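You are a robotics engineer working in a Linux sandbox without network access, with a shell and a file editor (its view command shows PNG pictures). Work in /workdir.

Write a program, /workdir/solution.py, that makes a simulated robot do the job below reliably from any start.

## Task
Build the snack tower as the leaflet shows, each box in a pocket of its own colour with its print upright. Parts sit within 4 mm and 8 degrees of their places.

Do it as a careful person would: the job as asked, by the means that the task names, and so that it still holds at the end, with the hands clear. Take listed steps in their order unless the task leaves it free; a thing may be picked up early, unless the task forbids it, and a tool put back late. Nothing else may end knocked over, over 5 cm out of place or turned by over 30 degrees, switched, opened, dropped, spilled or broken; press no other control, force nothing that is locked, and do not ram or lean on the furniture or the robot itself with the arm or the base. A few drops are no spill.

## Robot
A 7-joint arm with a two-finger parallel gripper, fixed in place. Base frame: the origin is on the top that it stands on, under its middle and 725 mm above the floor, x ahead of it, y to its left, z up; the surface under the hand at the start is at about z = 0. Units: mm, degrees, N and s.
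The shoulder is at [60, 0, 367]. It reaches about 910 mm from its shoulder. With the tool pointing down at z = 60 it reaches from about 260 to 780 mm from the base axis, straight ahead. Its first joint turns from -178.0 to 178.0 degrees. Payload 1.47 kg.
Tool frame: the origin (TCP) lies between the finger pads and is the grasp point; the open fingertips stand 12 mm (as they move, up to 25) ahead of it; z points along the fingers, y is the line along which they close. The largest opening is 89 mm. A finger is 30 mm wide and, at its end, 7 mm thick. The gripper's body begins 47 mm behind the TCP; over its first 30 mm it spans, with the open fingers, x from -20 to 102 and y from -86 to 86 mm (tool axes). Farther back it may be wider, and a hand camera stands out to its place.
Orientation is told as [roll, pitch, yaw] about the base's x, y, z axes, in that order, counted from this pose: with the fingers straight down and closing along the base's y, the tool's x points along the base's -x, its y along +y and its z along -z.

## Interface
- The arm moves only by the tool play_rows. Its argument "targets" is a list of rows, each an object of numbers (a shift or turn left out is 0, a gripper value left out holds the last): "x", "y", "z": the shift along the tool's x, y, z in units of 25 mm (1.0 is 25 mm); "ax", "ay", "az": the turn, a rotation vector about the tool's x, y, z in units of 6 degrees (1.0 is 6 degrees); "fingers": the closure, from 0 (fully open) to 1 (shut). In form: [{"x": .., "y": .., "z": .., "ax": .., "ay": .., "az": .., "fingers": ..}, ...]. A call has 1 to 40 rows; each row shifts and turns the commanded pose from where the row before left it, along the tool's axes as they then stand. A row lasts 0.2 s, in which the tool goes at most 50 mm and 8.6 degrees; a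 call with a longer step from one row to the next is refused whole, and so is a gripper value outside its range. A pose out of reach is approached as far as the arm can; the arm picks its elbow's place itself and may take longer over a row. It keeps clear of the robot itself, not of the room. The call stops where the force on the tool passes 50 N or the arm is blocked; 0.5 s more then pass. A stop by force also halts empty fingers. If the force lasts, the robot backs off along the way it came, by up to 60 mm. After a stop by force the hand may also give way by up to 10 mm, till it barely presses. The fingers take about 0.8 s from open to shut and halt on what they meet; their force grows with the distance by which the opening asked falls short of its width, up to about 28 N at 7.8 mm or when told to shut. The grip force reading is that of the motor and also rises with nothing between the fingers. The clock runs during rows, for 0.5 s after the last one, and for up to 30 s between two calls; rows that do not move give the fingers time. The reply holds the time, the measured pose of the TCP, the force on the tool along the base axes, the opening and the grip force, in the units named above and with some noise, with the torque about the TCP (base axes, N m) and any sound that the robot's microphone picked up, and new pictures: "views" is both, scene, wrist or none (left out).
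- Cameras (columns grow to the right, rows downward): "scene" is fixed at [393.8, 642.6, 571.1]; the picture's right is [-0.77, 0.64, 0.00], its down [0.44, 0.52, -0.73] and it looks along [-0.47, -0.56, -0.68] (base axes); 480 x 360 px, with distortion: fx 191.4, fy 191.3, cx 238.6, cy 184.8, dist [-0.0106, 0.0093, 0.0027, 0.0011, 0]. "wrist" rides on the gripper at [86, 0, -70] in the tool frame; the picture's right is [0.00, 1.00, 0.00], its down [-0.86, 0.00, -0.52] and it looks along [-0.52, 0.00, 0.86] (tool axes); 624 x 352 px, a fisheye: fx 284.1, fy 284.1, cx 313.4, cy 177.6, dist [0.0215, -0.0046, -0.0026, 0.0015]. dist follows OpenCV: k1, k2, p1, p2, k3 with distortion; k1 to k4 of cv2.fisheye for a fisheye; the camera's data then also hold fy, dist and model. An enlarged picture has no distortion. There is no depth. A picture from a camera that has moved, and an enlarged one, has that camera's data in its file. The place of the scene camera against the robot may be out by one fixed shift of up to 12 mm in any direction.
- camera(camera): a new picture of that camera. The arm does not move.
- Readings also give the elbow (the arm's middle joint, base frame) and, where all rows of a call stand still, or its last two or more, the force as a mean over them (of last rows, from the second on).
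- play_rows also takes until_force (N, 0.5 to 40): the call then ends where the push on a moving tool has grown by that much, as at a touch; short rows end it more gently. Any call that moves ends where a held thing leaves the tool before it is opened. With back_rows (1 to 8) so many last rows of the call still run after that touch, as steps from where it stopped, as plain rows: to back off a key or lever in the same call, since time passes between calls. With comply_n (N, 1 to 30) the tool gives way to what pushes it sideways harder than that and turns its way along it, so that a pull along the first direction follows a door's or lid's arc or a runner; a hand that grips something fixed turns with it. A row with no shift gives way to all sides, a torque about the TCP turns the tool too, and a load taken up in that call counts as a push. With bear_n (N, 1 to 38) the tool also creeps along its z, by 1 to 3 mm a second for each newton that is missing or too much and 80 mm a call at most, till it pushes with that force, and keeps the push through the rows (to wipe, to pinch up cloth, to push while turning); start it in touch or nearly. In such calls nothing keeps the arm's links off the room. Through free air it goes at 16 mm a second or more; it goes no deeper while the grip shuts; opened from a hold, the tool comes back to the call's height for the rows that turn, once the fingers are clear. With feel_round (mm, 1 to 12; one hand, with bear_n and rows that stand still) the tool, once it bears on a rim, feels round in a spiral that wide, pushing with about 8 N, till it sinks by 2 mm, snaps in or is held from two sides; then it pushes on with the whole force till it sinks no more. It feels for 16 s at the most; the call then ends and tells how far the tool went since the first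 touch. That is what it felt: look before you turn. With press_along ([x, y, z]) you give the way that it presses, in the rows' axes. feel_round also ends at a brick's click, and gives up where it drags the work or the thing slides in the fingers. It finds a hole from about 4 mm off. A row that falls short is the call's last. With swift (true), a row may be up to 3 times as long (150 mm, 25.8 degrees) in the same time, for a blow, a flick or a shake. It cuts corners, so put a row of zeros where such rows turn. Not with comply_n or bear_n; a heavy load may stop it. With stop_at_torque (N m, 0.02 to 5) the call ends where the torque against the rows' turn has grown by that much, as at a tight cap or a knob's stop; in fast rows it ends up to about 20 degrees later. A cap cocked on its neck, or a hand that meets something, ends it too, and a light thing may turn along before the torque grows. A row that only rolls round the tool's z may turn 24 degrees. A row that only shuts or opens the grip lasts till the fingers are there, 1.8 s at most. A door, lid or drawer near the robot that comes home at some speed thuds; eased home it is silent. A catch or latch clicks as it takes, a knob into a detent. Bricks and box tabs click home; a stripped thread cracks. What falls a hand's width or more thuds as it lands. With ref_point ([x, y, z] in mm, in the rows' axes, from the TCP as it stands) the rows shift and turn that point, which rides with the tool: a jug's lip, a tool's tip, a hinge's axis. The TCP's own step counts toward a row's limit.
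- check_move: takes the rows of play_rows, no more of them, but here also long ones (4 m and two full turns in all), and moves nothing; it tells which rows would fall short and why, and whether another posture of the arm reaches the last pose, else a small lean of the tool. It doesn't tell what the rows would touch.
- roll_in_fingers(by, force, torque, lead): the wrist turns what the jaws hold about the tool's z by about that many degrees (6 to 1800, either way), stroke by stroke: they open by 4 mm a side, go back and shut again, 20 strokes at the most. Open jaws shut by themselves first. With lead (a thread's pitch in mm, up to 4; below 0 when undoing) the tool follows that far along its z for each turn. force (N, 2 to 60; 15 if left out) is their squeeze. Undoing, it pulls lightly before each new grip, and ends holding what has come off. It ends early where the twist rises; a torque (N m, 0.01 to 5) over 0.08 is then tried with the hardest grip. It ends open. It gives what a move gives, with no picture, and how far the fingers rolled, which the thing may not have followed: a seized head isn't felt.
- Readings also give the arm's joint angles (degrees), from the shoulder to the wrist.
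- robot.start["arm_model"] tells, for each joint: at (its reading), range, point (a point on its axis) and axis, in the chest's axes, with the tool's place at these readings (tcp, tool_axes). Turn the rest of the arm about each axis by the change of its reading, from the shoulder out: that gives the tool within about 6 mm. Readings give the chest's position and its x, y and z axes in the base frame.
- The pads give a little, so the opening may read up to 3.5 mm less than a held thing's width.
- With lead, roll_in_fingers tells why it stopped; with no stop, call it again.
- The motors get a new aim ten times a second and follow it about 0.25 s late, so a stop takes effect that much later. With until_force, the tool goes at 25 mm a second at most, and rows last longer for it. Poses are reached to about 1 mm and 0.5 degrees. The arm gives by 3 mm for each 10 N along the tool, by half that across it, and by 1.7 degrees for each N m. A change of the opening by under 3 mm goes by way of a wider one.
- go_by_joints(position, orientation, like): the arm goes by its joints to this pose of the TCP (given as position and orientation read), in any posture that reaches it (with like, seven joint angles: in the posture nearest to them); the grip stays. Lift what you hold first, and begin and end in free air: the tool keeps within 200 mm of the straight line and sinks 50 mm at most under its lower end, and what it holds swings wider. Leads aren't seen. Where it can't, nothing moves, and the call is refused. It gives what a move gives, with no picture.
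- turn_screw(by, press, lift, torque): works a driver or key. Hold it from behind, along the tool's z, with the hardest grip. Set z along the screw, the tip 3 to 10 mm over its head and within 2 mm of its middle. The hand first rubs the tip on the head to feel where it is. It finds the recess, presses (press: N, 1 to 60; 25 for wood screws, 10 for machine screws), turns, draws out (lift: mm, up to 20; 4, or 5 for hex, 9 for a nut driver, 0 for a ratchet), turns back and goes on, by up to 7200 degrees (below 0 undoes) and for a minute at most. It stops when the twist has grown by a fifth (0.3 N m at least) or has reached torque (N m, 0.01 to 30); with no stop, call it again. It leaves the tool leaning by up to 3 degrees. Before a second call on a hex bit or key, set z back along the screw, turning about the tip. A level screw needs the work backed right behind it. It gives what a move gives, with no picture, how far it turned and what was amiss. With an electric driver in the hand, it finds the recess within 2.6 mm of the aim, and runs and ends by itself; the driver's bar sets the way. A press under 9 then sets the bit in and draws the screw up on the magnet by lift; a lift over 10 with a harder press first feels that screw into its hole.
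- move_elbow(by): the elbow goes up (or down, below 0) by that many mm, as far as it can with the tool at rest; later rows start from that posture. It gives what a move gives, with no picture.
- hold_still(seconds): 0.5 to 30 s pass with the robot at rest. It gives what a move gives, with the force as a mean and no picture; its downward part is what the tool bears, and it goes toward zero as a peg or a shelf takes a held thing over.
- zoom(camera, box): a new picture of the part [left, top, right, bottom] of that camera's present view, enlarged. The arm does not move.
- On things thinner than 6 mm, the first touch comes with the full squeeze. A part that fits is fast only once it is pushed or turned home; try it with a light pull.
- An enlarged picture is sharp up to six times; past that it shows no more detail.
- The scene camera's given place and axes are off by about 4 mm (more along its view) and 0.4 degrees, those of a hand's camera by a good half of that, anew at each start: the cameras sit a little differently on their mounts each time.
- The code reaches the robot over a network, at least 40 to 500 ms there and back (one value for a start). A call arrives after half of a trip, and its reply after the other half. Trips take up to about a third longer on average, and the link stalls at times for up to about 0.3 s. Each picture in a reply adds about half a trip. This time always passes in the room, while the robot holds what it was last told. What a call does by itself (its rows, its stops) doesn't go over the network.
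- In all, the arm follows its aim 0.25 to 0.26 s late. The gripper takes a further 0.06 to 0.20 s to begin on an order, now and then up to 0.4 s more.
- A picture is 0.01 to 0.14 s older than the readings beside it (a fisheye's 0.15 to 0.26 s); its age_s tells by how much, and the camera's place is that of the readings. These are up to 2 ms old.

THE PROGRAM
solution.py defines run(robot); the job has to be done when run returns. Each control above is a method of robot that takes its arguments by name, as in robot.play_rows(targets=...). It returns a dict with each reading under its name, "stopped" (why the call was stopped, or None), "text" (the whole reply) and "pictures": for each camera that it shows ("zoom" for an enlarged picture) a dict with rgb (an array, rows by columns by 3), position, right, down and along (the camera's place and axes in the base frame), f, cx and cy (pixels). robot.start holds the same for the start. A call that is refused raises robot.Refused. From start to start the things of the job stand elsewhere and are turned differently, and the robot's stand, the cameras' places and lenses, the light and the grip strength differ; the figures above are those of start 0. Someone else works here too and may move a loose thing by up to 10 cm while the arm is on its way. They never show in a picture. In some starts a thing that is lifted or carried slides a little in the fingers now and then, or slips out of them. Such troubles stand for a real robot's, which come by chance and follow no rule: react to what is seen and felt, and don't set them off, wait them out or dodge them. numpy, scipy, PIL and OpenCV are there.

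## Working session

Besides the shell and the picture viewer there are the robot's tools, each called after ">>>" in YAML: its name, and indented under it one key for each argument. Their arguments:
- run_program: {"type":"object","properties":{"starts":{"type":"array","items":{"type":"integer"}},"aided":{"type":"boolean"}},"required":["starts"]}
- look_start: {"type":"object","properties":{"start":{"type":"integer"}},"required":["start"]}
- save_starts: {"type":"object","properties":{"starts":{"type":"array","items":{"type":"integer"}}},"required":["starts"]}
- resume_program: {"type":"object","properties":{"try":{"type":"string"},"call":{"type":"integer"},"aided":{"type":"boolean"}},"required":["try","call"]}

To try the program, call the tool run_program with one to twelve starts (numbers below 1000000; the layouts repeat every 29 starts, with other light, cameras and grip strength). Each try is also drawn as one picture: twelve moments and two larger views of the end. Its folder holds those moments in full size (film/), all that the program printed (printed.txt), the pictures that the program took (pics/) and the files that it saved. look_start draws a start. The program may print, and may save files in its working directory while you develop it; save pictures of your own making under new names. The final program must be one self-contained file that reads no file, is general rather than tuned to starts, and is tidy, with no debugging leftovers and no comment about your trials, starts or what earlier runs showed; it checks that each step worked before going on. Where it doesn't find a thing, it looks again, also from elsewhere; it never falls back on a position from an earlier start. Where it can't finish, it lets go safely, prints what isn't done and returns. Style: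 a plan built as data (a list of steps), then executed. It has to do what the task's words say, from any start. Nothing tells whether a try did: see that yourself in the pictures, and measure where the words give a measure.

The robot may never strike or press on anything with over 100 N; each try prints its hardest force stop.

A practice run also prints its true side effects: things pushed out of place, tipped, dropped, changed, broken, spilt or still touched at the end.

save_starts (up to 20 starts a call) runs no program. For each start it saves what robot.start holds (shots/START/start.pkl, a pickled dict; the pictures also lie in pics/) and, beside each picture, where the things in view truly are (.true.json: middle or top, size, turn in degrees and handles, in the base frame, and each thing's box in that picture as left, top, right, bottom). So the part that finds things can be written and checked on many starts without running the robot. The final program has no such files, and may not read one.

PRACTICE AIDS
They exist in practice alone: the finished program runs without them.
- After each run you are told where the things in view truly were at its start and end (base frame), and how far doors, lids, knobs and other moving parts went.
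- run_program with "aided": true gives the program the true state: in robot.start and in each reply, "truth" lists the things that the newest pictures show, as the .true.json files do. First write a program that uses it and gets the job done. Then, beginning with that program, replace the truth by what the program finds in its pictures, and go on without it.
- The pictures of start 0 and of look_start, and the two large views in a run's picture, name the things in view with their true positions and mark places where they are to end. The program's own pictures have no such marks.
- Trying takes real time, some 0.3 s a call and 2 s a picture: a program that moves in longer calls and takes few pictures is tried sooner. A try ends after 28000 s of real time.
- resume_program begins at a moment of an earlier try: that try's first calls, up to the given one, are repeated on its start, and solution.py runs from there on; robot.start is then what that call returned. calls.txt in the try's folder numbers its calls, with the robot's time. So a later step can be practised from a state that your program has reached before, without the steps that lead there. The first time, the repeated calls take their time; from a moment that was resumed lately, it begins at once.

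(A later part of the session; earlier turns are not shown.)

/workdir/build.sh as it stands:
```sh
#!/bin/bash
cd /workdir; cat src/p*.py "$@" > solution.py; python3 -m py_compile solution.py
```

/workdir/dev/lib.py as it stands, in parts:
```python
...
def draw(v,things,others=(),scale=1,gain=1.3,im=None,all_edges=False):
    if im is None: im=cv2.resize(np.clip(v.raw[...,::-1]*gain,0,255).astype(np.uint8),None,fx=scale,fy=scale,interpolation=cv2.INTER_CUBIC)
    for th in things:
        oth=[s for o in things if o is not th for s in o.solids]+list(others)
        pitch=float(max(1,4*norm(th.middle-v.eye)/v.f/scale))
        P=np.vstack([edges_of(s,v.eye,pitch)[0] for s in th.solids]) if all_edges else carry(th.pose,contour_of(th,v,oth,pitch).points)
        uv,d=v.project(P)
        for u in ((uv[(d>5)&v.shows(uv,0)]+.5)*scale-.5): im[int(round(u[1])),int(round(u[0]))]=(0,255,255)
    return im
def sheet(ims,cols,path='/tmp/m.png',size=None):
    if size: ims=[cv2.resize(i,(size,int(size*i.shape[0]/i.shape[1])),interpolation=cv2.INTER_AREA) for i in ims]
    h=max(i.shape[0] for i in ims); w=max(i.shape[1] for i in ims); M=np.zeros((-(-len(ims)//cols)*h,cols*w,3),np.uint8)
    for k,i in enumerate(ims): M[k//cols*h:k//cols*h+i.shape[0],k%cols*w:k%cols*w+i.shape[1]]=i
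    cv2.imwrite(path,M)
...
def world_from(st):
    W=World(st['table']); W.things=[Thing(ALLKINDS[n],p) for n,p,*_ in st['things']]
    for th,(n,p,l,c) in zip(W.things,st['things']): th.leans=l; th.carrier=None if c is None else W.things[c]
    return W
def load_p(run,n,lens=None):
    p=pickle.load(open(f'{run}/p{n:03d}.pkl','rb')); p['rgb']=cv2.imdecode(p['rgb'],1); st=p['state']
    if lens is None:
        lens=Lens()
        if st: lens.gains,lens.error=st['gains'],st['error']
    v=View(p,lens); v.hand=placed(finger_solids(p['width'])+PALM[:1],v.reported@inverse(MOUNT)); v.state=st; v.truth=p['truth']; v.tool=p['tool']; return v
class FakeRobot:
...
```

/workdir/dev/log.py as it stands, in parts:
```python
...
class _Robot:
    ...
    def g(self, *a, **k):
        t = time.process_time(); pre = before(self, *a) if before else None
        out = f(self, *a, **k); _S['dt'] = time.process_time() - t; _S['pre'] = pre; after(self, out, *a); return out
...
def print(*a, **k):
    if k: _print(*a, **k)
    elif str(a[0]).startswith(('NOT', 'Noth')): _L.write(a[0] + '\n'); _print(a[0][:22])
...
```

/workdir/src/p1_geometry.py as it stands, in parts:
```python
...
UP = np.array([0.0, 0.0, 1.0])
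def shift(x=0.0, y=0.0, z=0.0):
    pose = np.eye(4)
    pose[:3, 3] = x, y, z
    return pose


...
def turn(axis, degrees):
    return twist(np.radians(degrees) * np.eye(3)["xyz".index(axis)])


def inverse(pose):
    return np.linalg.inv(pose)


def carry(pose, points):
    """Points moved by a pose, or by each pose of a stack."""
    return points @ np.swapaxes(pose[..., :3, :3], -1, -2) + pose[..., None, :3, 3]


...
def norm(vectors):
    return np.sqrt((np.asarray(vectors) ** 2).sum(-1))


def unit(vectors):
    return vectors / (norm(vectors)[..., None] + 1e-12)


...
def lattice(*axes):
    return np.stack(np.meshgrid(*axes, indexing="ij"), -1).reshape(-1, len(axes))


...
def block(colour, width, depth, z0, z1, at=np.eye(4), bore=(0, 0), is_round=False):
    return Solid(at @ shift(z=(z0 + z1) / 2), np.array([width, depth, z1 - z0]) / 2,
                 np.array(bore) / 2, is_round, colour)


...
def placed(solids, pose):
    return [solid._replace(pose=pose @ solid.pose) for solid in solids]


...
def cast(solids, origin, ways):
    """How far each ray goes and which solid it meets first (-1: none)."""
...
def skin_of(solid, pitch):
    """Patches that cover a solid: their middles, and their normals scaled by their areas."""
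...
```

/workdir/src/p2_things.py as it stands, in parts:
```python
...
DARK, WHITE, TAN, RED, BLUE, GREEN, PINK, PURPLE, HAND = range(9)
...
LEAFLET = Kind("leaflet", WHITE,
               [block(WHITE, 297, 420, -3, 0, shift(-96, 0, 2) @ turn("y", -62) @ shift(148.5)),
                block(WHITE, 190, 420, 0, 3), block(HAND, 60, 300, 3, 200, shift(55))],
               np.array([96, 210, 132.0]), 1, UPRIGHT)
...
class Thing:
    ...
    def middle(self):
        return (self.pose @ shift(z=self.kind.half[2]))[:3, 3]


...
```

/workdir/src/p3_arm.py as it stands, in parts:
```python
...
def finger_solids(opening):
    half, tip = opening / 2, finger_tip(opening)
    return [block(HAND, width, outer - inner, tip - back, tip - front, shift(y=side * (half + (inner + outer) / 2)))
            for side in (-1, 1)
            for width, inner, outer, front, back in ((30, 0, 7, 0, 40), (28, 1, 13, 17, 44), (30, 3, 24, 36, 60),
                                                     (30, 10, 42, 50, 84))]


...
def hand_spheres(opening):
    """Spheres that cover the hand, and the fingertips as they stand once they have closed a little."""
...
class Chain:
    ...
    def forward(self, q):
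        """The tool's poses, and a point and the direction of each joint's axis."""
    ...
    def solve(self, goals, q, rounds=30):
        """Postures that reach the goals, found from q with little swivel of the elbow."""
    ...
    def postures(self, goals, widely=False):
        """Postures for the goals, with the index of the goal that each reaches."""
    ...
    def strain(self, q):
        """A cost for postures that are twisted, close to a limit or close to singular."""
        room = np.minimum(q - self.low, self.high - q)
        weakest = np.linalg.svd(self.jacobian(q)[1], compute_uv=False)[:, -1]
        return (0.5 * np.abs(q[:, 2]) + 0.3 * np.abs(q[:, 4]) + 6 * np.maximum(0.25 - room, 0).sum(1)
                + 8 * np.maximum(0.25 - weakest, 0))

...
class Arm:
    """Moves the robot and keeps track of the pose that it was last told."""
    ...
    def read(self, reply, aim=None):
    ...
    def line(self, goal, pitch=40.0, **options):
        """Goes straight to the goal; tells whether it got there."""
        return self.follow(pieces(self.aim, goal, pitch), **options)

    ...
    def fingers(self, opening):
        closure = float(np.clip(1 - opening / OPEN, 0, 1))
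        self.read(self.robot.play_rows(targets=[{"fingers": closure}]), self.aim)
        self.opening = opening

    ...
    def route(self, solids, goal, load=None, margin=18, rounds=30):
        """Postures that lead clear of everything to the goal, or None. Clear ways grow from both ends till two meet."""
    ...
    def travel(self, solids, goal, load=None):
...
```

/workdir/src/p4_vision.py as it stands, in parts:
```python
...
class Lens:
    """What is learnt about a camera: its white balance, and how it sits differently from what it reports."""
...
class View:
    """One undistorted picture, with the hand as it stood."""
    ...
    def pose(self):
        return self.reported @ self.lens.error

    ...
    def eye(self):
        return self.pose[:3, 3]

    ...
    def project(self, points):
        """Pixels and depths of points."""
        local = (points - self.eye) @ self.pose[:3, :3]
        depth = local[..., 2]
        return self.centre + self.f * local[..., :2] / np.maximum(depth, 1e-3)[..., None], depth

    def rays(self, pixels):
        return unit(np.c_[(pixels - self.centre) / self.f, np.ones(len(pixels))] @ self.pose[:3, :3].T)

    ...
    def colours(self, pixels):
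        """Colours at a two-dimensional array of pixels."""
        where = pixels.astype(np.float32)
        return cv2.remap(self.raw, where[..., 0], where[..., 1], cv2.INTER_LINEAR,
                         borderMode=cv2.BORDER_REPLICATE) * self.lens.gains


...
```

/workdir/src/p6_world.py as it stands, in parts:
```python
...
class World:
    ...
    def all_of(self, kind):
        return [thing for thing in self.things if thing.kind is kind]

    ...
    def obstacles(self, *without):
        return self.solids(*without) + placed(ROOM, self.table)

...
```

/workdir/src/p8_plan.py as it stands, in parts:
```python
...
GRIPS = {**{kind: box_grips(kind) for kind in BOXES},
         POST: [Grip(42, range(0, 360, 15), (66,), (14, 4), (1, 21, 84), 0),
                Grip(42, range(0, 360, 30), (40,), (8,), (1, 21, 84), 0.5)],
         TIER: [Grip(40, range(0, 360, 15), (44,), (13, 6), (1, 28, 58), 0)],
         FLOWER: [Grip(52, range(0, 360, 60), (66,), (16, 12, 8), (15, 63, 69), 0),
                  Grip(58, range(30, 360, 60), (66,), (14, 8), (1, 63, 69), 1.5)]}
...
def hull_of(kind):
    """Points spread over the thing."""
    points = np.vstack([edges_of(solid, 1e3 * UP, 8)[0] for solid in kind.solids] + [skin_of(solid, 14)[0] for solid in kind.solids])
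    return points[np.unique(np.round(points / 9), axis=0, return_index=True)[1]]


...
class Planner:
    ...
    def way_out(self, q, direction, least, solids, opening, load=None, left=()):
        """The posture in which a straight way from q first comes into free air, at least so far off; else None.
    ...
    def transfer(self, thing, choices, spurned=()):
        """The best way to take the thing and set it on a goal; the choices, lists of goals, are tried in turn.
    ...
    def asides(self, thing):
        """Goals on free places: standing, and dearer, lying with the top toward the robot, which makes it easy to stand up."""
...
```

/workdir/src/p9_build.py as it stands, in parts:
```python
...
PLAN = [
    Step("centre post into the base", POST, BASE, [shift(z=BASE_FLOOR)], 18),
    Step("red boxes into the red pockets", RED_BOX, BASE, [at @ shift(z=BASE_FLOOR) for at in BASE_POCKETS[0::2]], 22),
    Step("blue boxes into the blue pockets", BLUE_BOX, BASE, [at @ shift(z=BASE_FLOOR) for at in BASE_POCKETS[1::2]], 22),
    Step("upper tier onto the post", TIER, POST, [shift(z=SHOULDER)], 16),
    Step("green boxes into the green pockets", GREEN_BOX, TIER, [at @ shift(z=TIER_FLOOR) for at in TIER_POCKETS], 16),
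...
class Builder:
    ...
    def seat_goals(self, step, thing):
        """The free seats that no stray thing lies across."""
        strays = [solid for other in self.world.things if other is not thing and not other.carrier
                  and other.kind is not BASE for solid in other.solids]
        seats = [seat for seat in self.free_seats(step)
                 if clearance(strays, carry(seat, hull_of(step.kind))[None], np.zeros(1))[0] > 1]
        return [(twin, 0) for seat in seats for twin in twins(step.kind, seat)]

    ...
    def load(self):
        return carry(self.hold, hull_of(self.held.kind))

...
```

View /tmp/m.png

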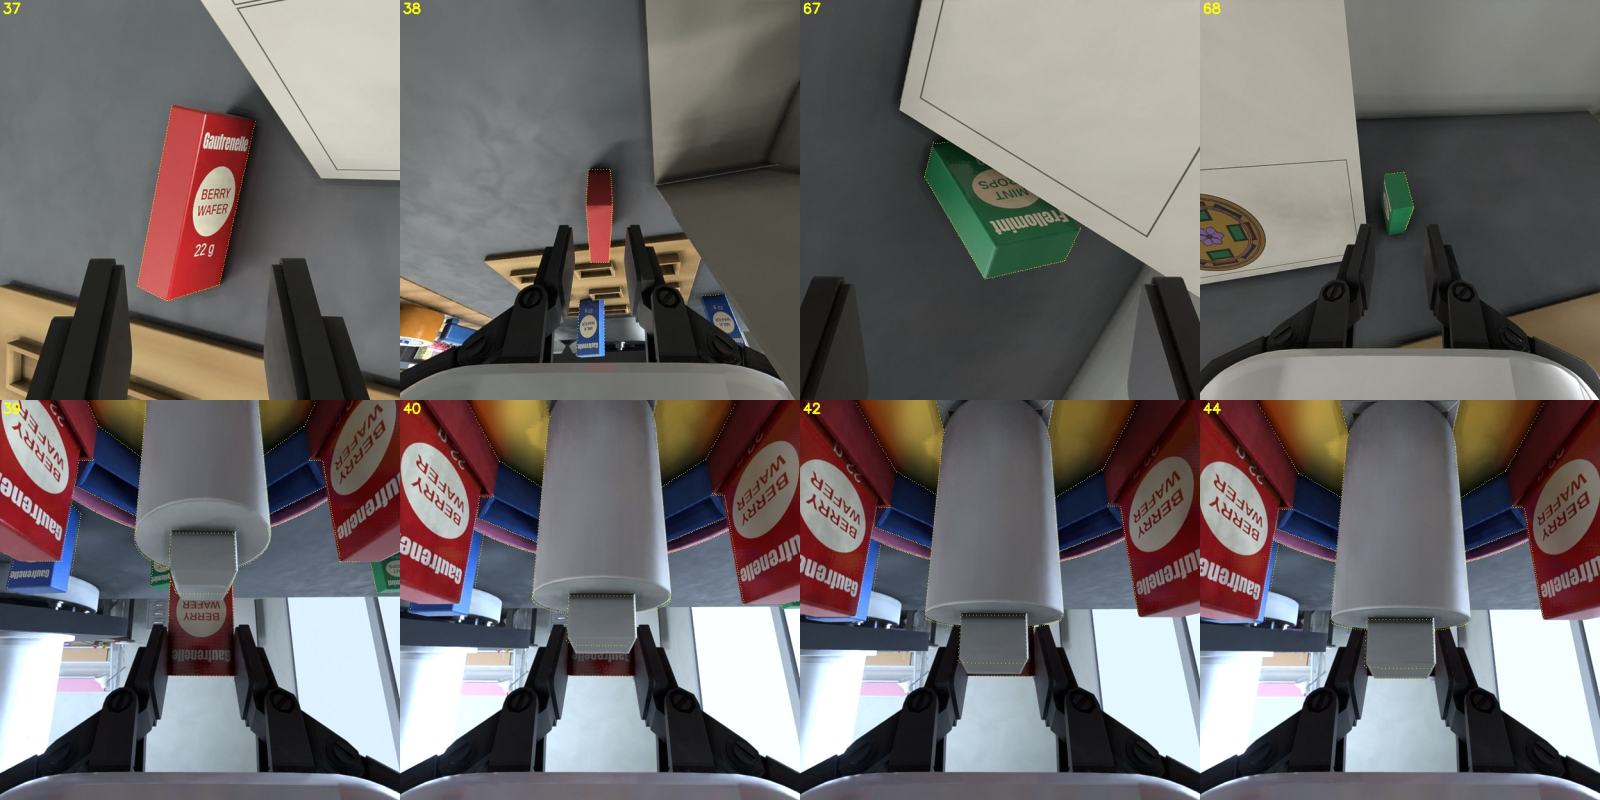

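```bash
cd /workdir; cat > /tmp/r6.py <<'E'
exec(open('/workdir/dev/lib.py').read())
def chk(s,n,xy,stop,stepi):
    run=f'/workdir/runs/012_start{s}'; v=load_p(run,n); B=Builder(FakeRobot(s)); B.world=W=world_from(v.state); B.planner=P=Planner(B.arm,W)
    th=min([t for t in W.things if t.kind in GRIPS],key=lambda t:norm(t.middle[:2]-xy)); v2=load_p(run,n+1)
    W2=world_from(v2.state); th.pose=min([t for t in W2.things if t.kind in GRIPS],key=lambda t:norm(t.middle[:2]-xy)).pose
    m=P.transfer(th,[B.seat_goals(PLAN[stepi],th)]+P.asides(th)); print('cost',round(m.cost,1),m.goal[:3,3], 'take q diff',np.degrees(m.to_take-v2.state['q']).round())
    A=B.arm; g=th.pose@m.grasp; q,_=A.chain.solve(g[None],v2.state['q'][None]); load=carry(inverse(m.grasp),hull_of(th.kind)); S=W.obstacles(th)
    A.q=prev=P.way_out(q[0],UP,30,S,m.width,load); A.opening=m.width; pts=[]
    for r in A.route(S,m.to_set,load):
        print('  ',np.degrees(prev).round(),'->',np.degrees(r).round())
        pts.append(A.chain.forward(prev+np.linspace(0,1,60)[:,None]*(r-prev))[0][:,:3,3]); prev=r
    pts=np.vstack(pts); k=norm(pts-stop).argmin(); print('  nearest',pts[k].round(),norm(pts-stop).min().round(),'max z',pts[:,2].max().round())
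chk(5,44,(589,1),(560.3,-15.9,278.2),2); chk(5,65,(455,-324),(553.5,-176.9,153.7),2); chk(5,69,(549,64),(569.8,108.3,350.7),2)
ims=[]
for s,ns in ((8,(37,38)),(14,(67,68)),(5,(66,45,46,44))):
    for n in ns:
        v=load_p(f'/workdir/runs/012_start{s}',n); W=world_from(v.state); im=draw(v,W.all_of(LEAFLET),all_edges=True); ims.append(cv2.resize(im,(400,400),interpolation=cv2.INTER_AREA))
sheet(ims,4)
E
sed -i 's/im\[int(round(u\[1\])),int(round(u\[0\]))\]=(0,255,255)/cv2.circle(im,(int(round(u[0])),int(round(u[1]))),1 if all_edges else 0,(255,0,255) if all_edges else (0,255,255),-1)/' dev/lib.py; OMP_NUM_THREADS=1 python3 /tmp/r6.py
```

```text
cost 3.9 [ 360.   -336.93   12.14] take q diff [-1. -0.  1.  0. -1. -0.  1.]
   [ 34.  24. -37. 112.  18.  50. 151.] -> [ -6.   4.   2. 129.   0.  39. -39.]
   [ -6.   4.   2. 129.   0.  39. -39.] -> [-48.   8.  -0. 131.   0.  40. -83.]
  nearest [542. -35. 239.] 48.0 max z 239.0
cost 17.4 [588.07  85.88   9.  ] take q diff [-0. -0.  0. -0.  1.  0. -1.]
   [-57.  23.  17. 130.  -2.  14. -22.] -> [ -9.   7.  17. 138.  -4.  47.  38.]
   [ -9.   7.  17. 138.  -4.  47.  38.] -> [  9.  38.  -0. 109. -13.  45. 152.]
  nearest [ 499. -178.  140.] 57.0 max z 163.0
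cost 11.2 [560.53  56.88   0.  ] take q diff [ 2.  0. -2. -0. -0. -1.  1.]
   [  17.   31.    2.  132. -112.   37.  157.] -> [ 24.  33.  -0. 122. -72.  47. -36.]
  nearest [550.  75.  91.] 262.0 max z 91.0
```

View /tmp/m.png

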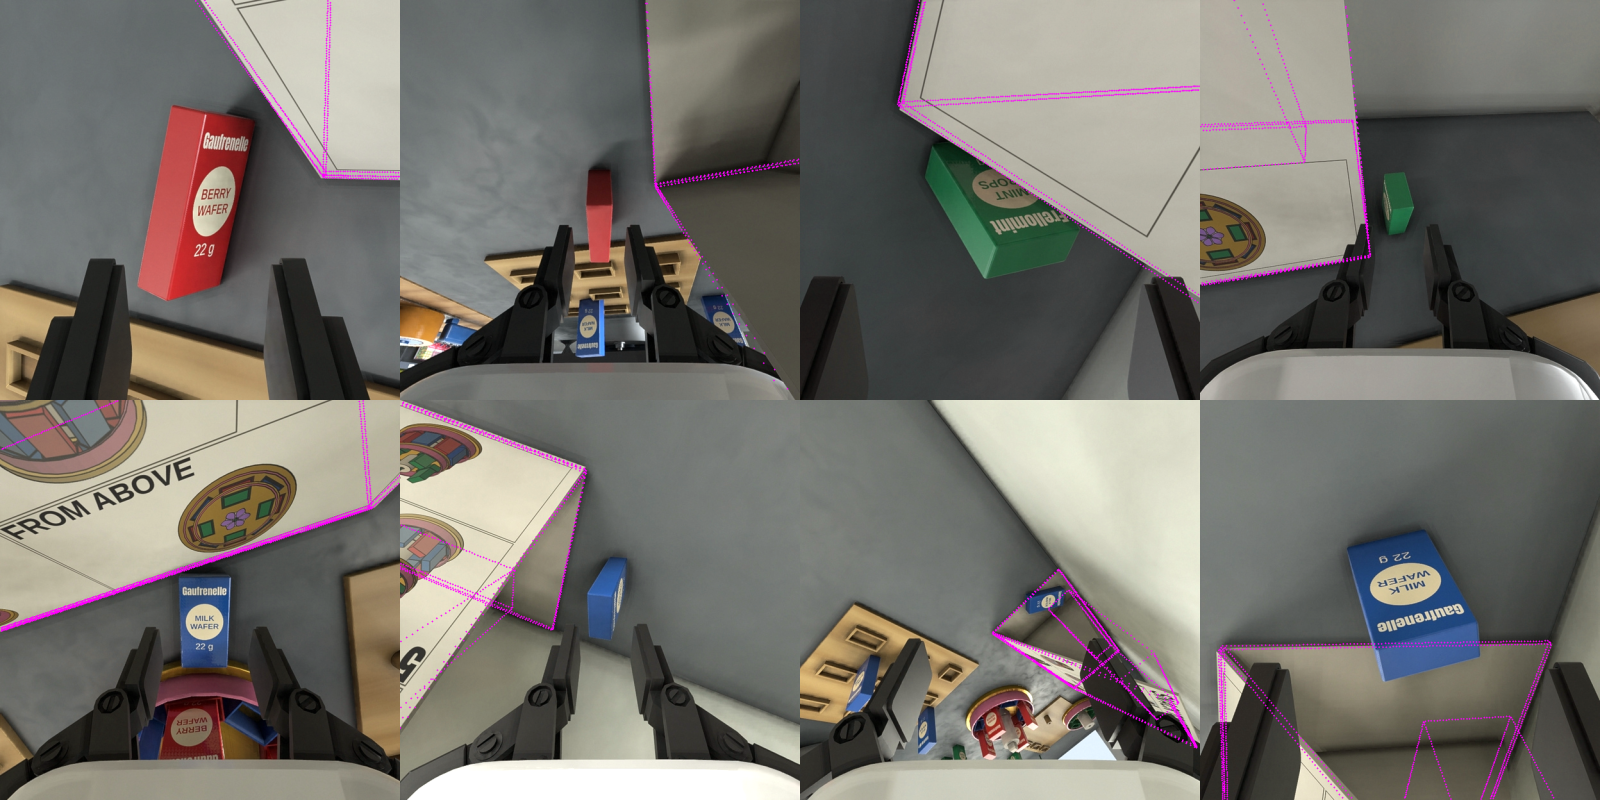

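```bash
cd /workdir; for f in runs/0{06,07,08,09,10,11,12}_start*/log.txt; do awk -v f=${f:5:11} '/PLAN/{plan=$0} /STOP.*left the tool|slipped out/{s=1; split($0,a,"] "); t=a[1]} s&&/forget/{print f, $0; s=0; w=1} w&&/discover/&&!/FAIL/{print "      ->", $0; w=0}' $f; done | sed 's/discover [a-z]* [a-z]* \(box \)*//' | cut -c1-80 | paste - - | cut -c1-150; grep -ac PLAN runs/01[012]_start*/log.txt | cut -d/ -f2,3 | sed 's/.log.txt//' | tr '\n' ' '
```

```text
009_start0/ [505s v72] forget blue w[458.0, 110.0, 133.0]t0	      -> [514s v75] blue w[466.0, 149.0, 9.0]t90 [0.68, 4430.7, 0.99] 1.0s
009_start12 [314s v45] forget red wa[39.0, 471.0, 69.0]t90	      -> [325s v48] red wa[39.0, 469.0, 9.0]t90 [0.83, 6701.89, 0.99] 1.2s
009_start12 [721s v100] forget blue w[265.0, 241.0, 223.0]t4	      -> [732s v103] blue w[74.0, 429.0, 39.0]t0L [0.88, 2653.28, 0.9] 1.0s
009_start12 [1075s v149] forget green [436.0, -83.0, 202.0]t8	      -> [1086s v152] green [412.0, -172.0, 17.0]t90 [0.64, 3115.5, 0.9] 1.0s
012_start19 [774s v70] forget blue w[-308.0, 498.0, 153.0]t51	      -> [823s v73] blue w[-261.0, 487.0, 9.0]t90 [0.89, 3760.88, 1.0] 1.3s
012_start5/ [351s v45] forget blue w[572.0, -16.0, 269.0]t15	012_start5/ [479s v60] forget blue w[361.0, -336.0, 153.0]t0
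      -> [492s v63] blue w[456.0, -324.0, 9.0]t90 [0.83, 5303.17, 0.96] 1.1s	012_start5/ [595s v70] forget blue w[585.0, 96.0, 358.0]t26
      -> [608s v73] blue w[676.0, 171.0, 9.0]t90 [0.88, 4561.06, 0.97] 1.3s	
011_start0:25 011_start10:25 011_start11:9 011_start13:22 011_start15:41 011_start18:28 011_start25:27 011_start9:2 012_start1:25 012_start14:30 012_start16:27 012_start17:23 012_start19:31 012_start2:24 012_start3:35 012_start4:24 012_start5:29 012_start6:27 012_start7:24 012_start8:25 awk: fatal: cannot open file `runs/006_start*/log.txt' for reading: No such file or directory
awk: fatal: cannot open file `runs/007_start*/log.txt' for reading: No such file or directory
awk: fatal: cannot open file `runs/008_start*/log.txt' for reading: No such file or directory
awk: fatal: cannot open file `runs/010_start*/log.txt' for reading: No such file or directory
```

```bash
cd /workdir; cat > dev/handpics.py <<'E'

import pickle
def run(robot):
    arm = Arm(robot); cam = robot.start['pictures']['scene']; eye = np.array(cam['position']); out = []
    spot = np.array([330, 330, 330.0]); way = unit((spot - eye) * (1, 1, 0)); along = unit(spot - 60 * -UP - eye)
    v = View(cam, Lens())
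    for roll, openings in ((180, (88.7, 54, 32, 18, 0)), (90, (32,)), (0, (32,))):
        z = unit(-UP - along * (along @ -UP)); x = along
        pose = shift(*spot); pose[:3, :3] = np.c_[x, np.cross(z, x), z]; pose = pose @ turn('z', roll)
        q, _ = arm.chain.postures(pose[None], True)
        if not len(q): print('no', roll); continue
        arm.travel([block(HAND, 4000, 4000, -100, 280)], q[arm.chain.strain(q).argmin()])
        for o in openings:
            arm.fingers(o); time.sleep(.6); c, d = v.project((arm.pose @ shift(z=-70))[:3, 3]); h = 135 * v.f / d
            p = robot.zoom(camera='scene', box=[c[0] - h, max(0, c[1] - h), c[0] + h, c[1] + h])['pictures']['zoom']
            out.append((dict(p), arm.pose, arm.width))
    pickle.dump(out, open('hand.pkl', 'wb'))
E
./build.sh dev/handpics.py; OMP_NUM_THREADS=1 python3 dev/why.py 012_start5:77 675 171
```

```text
blue wafer box [674.81 170.29   9.  ] 90.00810126474101 -178.40982093456458
w 40.0 n 1298 hand ok 0 best gap -37.63880871501135
w 18.0 n 1358 hand ok 0 best gap -34.78260060008624
w 80.0 n 630 hand ok 1 best gap 3.693412351337656
  leans [(0.3, 0.0, -1.0)]
  ik 1
  link ok 1 33.78086641847051
  ways 0
None 0.4471428394317627
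```

>>> run_program:
  starts: [0]
  aided: true

```text
start 0: the program ran to its end; ended at 28 s after 19 calls; force stops 0; side effects: none; picture: runs/013_start0/film.png
truly, at the start (base frame, mm): tower base middle [321.0, -197.0, 19.0], turned -65.0 degrees; centre post middle [577.0, 66.0, 50.0], turned -50.0 degrees; red wafer box middle [253.0, 309.0, 20.0], turned 69.0 degrees; blue wafer box middle [486.0, 109.0, 40.0], turned 35.0 degrees; red wafer box middle [316.0, -14.0, 48.0], turned 134.0 degrees; blue wafer box middle [570.0, 225.0, 40.0], turned -110.0 degrees; red wafer box middle [135.0, -289.0, 40.0], turned 66.0 degrees; blue wafer box middle [453.0, 211.0, 40.0], turned -92.0 degrees; red wafer box middle [323.0, 58.0, 48.0], turned -162.0 degrees; blue wafer box middle [209.0, 144.0, 48.0], turned -45.0 degrees; green mint box middle [150.0, -579.0, 9.0], turned 39.0 degrees; green mint box middle [262.0, -495.0, 36.0], turned -15.0 degrees; green mint box middle [74.0, -558.0, 28.0], turned -125.0 degrees; green mint box middle [434.0, -421.0, 36.0], turned 88.0 degrees; upper tier middle [372.0, -530.0, 37.0], turned -97.0 degrees; flower topper middle [289.0, -710.0, 35.0], turned -88.0 degrees
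truly, at the end (base frame, mm): tower base middle [321.0, -197.0, 19.0], turned -65.0 degrees; centre post middle [577.0, 66.0, 50.0], turned -50.0 degrees; red wafer box middle [253.0, 309.0, 20.0], turned 69.0 degrees; blue wafer box middle [486.0, 109.0, 40.0], turned 35.0 degrees; red wafer box middle [316.0, -14.0, 48.0], turned 134.0 degrees; blue wafer box middle [570.0, 225.0, 40.0], turned -110.0 degrees; red wafer box middle [135.0, -289.0, 40.0], turned 66.0 degrees; blue wafer box middle [453.0, 211.0, 40.0], turned -92.0 degrees; red wafer box middle [323.0, 58.0, 48.0], turned -162.0 degrees; blue wafer box middle [209.0, 144.0, 48.0], turned -45.0 degrees; green mint box middle [434.0, -421.0, 36.0], turned 88.0 degrees; upper tier middle [372.0, -530.0, 37.0], turned -97.0 degrees; blue tape gun middle [212.0, 489.0, 29.0], turned 10.0 degrees; wafer board middle [271.0, 101.0, 10.0], turned -89.0 degrees
```

```bash
cd /workdir; cat > dev/handdraw.py <<'E'
exec(open('/workdir/dev/lib.py').read())
D=pickle.load(open('/workdir/runs/013_start0/hand.pkl','rb')); ims=[]
lens=Lens()
# shift of the scene camera, from the dark silhouettes of the fingers
def mask(v,pose,w,solids):
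    px=lattice(np.arange(0,v.size[1],2),np.arange(0,v.size[0],2))[:,::-1]; return px,cast(placed(solids,pose),v.eye,v.rays(px))[1]>=0
best=None
for dx in np.arange(-14,15,1.5):
  for dy in np.arange(-14,15,1.5):
    lens.error=shift(dx,dy); s=0
    for p,pose,w in D[:3:2]:
        v=View(p,lens); P=carry(pose,np.vstack([skin_of(f,4)[0] for f in finger_solids(w)[0::4]])); u=v.project(P)[0].astype(int).clip(0,v.size-1); s+=v.raw[u[:,1],u[:,0]].mean()
    if best is None or s<best[0]: best=(s,dx,dy)
print(best); lens.error=shift(*best[1:])
for p,pose,w in D:
    v=View(p,lens); im=np.clip(255*(v.raw[...,::-1]/255.)**.6,0,255).astype(np.uint8).copy(); c,r=hand_spheres(round(w,1)); u,d=v.project(carry(pose,c)); m=np.zeros(im.shape[:2],np.uint8)
    for a,b,k in zip(u,d,r): cv2.circle(m,tuple(np.round(a*4).astype(int).tolist()),int(round(4*k*v.f/b)),255,-1,shift=2)
    cs,_=cv2.findContours(m,cv2.RETR_LIST,cv2.CHAIN_APPROX_NONE); cv2.drawContours(im,cs,-1,(255,0,255),1); ims.append(cv2.resize(im,(480,480)))
sheet([ims[k] for k in (0,1,2,3,5,6)],3)
E
OMP_NUM_THREADS=1 python3 dev/handdraw.py
```

```text
(np.float64(83.13721264367817), np.float64(11.5), np.float64(11.5))
```

View /tmp/m.png

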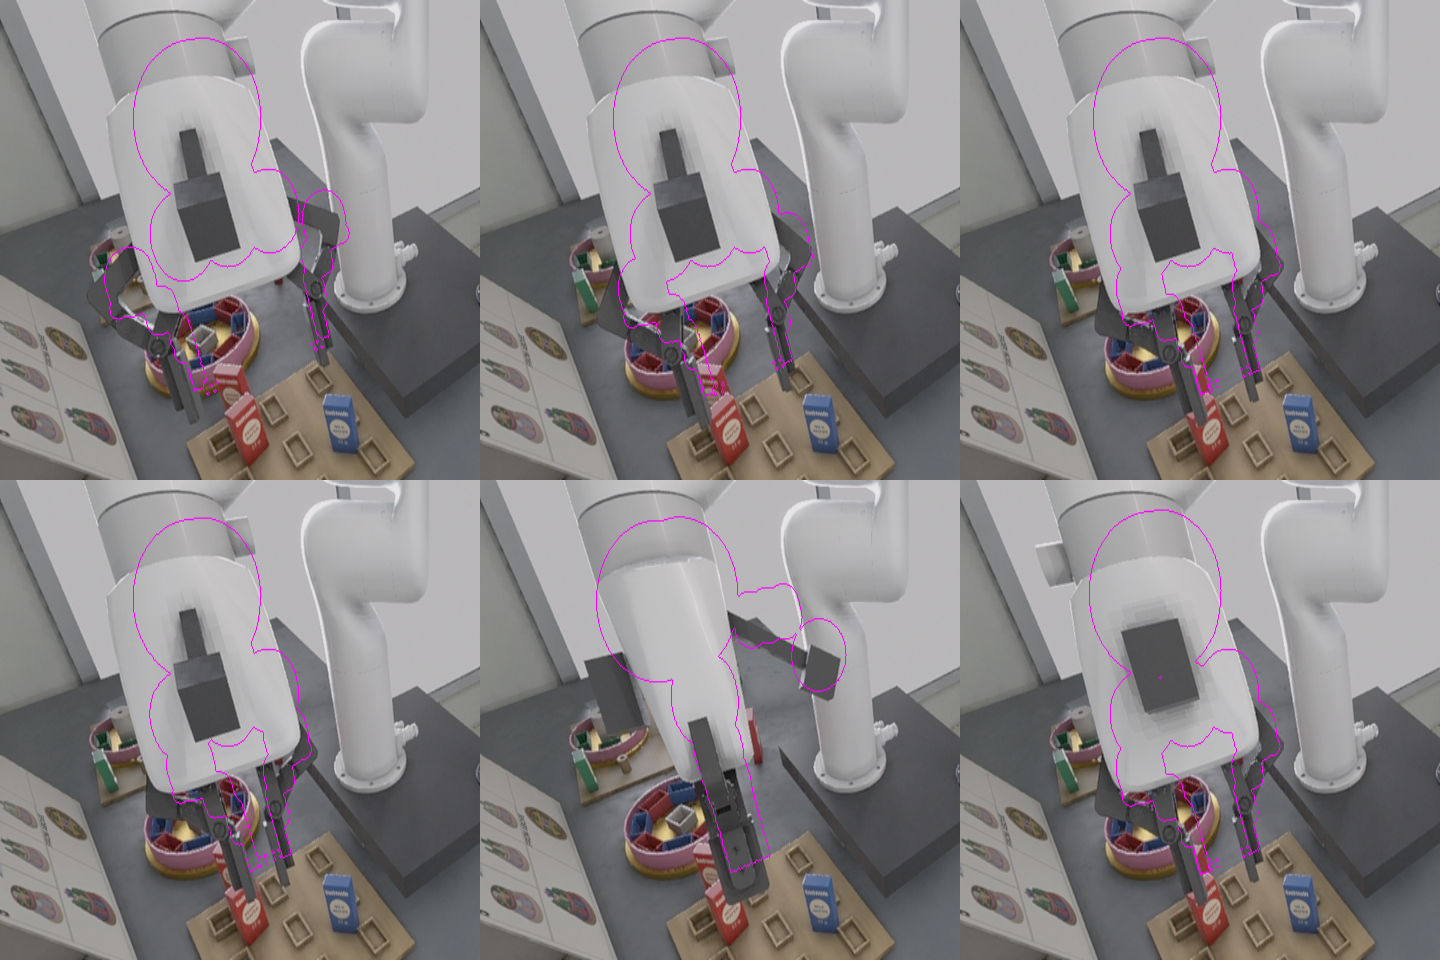

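```bash
cd /workdir; cat > dev/handdraw.py <<'E'
exec(open('/workdir/dev/lib.py').read())
D=pickle.load(open('/workdir/runs/013_start0/hand.pkl','rb')); ims=[]; lens=Lens(); lens.error=shift(float(sys.argv[1]),float(sys.argv[2])); S=2.2
for k in (0,2,5):
    p,pose,w=D[k]; v=View(p,lens); side=k==5
    a,z=np.meshgrid(np.arange(-115,115,1/S),np.arange(-215,35,1/S)); P=np.stack([a,0*a,z] if side else [0*a,a,z],-1)
    im=np.clip(255*(v.colours(v.project(carry(pose,P.reshape(-1,3)))[0].reshape(a.shape+(2,)))[...,::-1]/255.)**.6,0,255).astype(np.uint8).copy()
    for g in range(-100,101,20): cv2.line(im,(int((g+115)*S),0),(int((g+115)*S),999),(0,200,0) if g else (0,0,255),1); cv2.putText(im,str(g),(int((g+115)*S)-12,12),0,.35,(255,0,0))
    for g in range(-200,31,20): cv2.line(im,(0,int((g+215)*S)),(999,int((g+215)*S)),(0,200,0) if g else (0,0,255),1); cv2.putText(im,str(g),(0,int((g+215)*S)),0,.35,(255,0,0))
    c,r=hand_spheres(round(w,1)); m=np.zeros(im.shape[:2],np.uint8)
    # perspective: where each sphere appears on that plane
    e=carry(inverse(pose),v.eye[None])[0]; n=1 if side else 0; t=e[n]/(e[n]-c[:,n]); c2=e+(c-e)*t[:,None]
    for q,k2 in zip(c2,r*t): cv2.circle(m,(int((q[1-n]+115)*S*4),int((q[2]+215)*S*4)),int(k2*S*4),255,-1,shift=2)
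    cv2.drawContours(im,cv2.findContours(m,cv2.RETR_LIST,cv2.CHAIN_APPROX_NONE)[0],-1,(255,0,255),1); ims.append(im); print(e)
sheet(ims,3)
E
OMP_NUM_THREADS=1 python3 dev/handdraw.py 7 -4
```

```text
[398.89  -7.15 -54.29]
[399.02  -7.17 -54.33]
[  8.35 398.77 -55.23]
```

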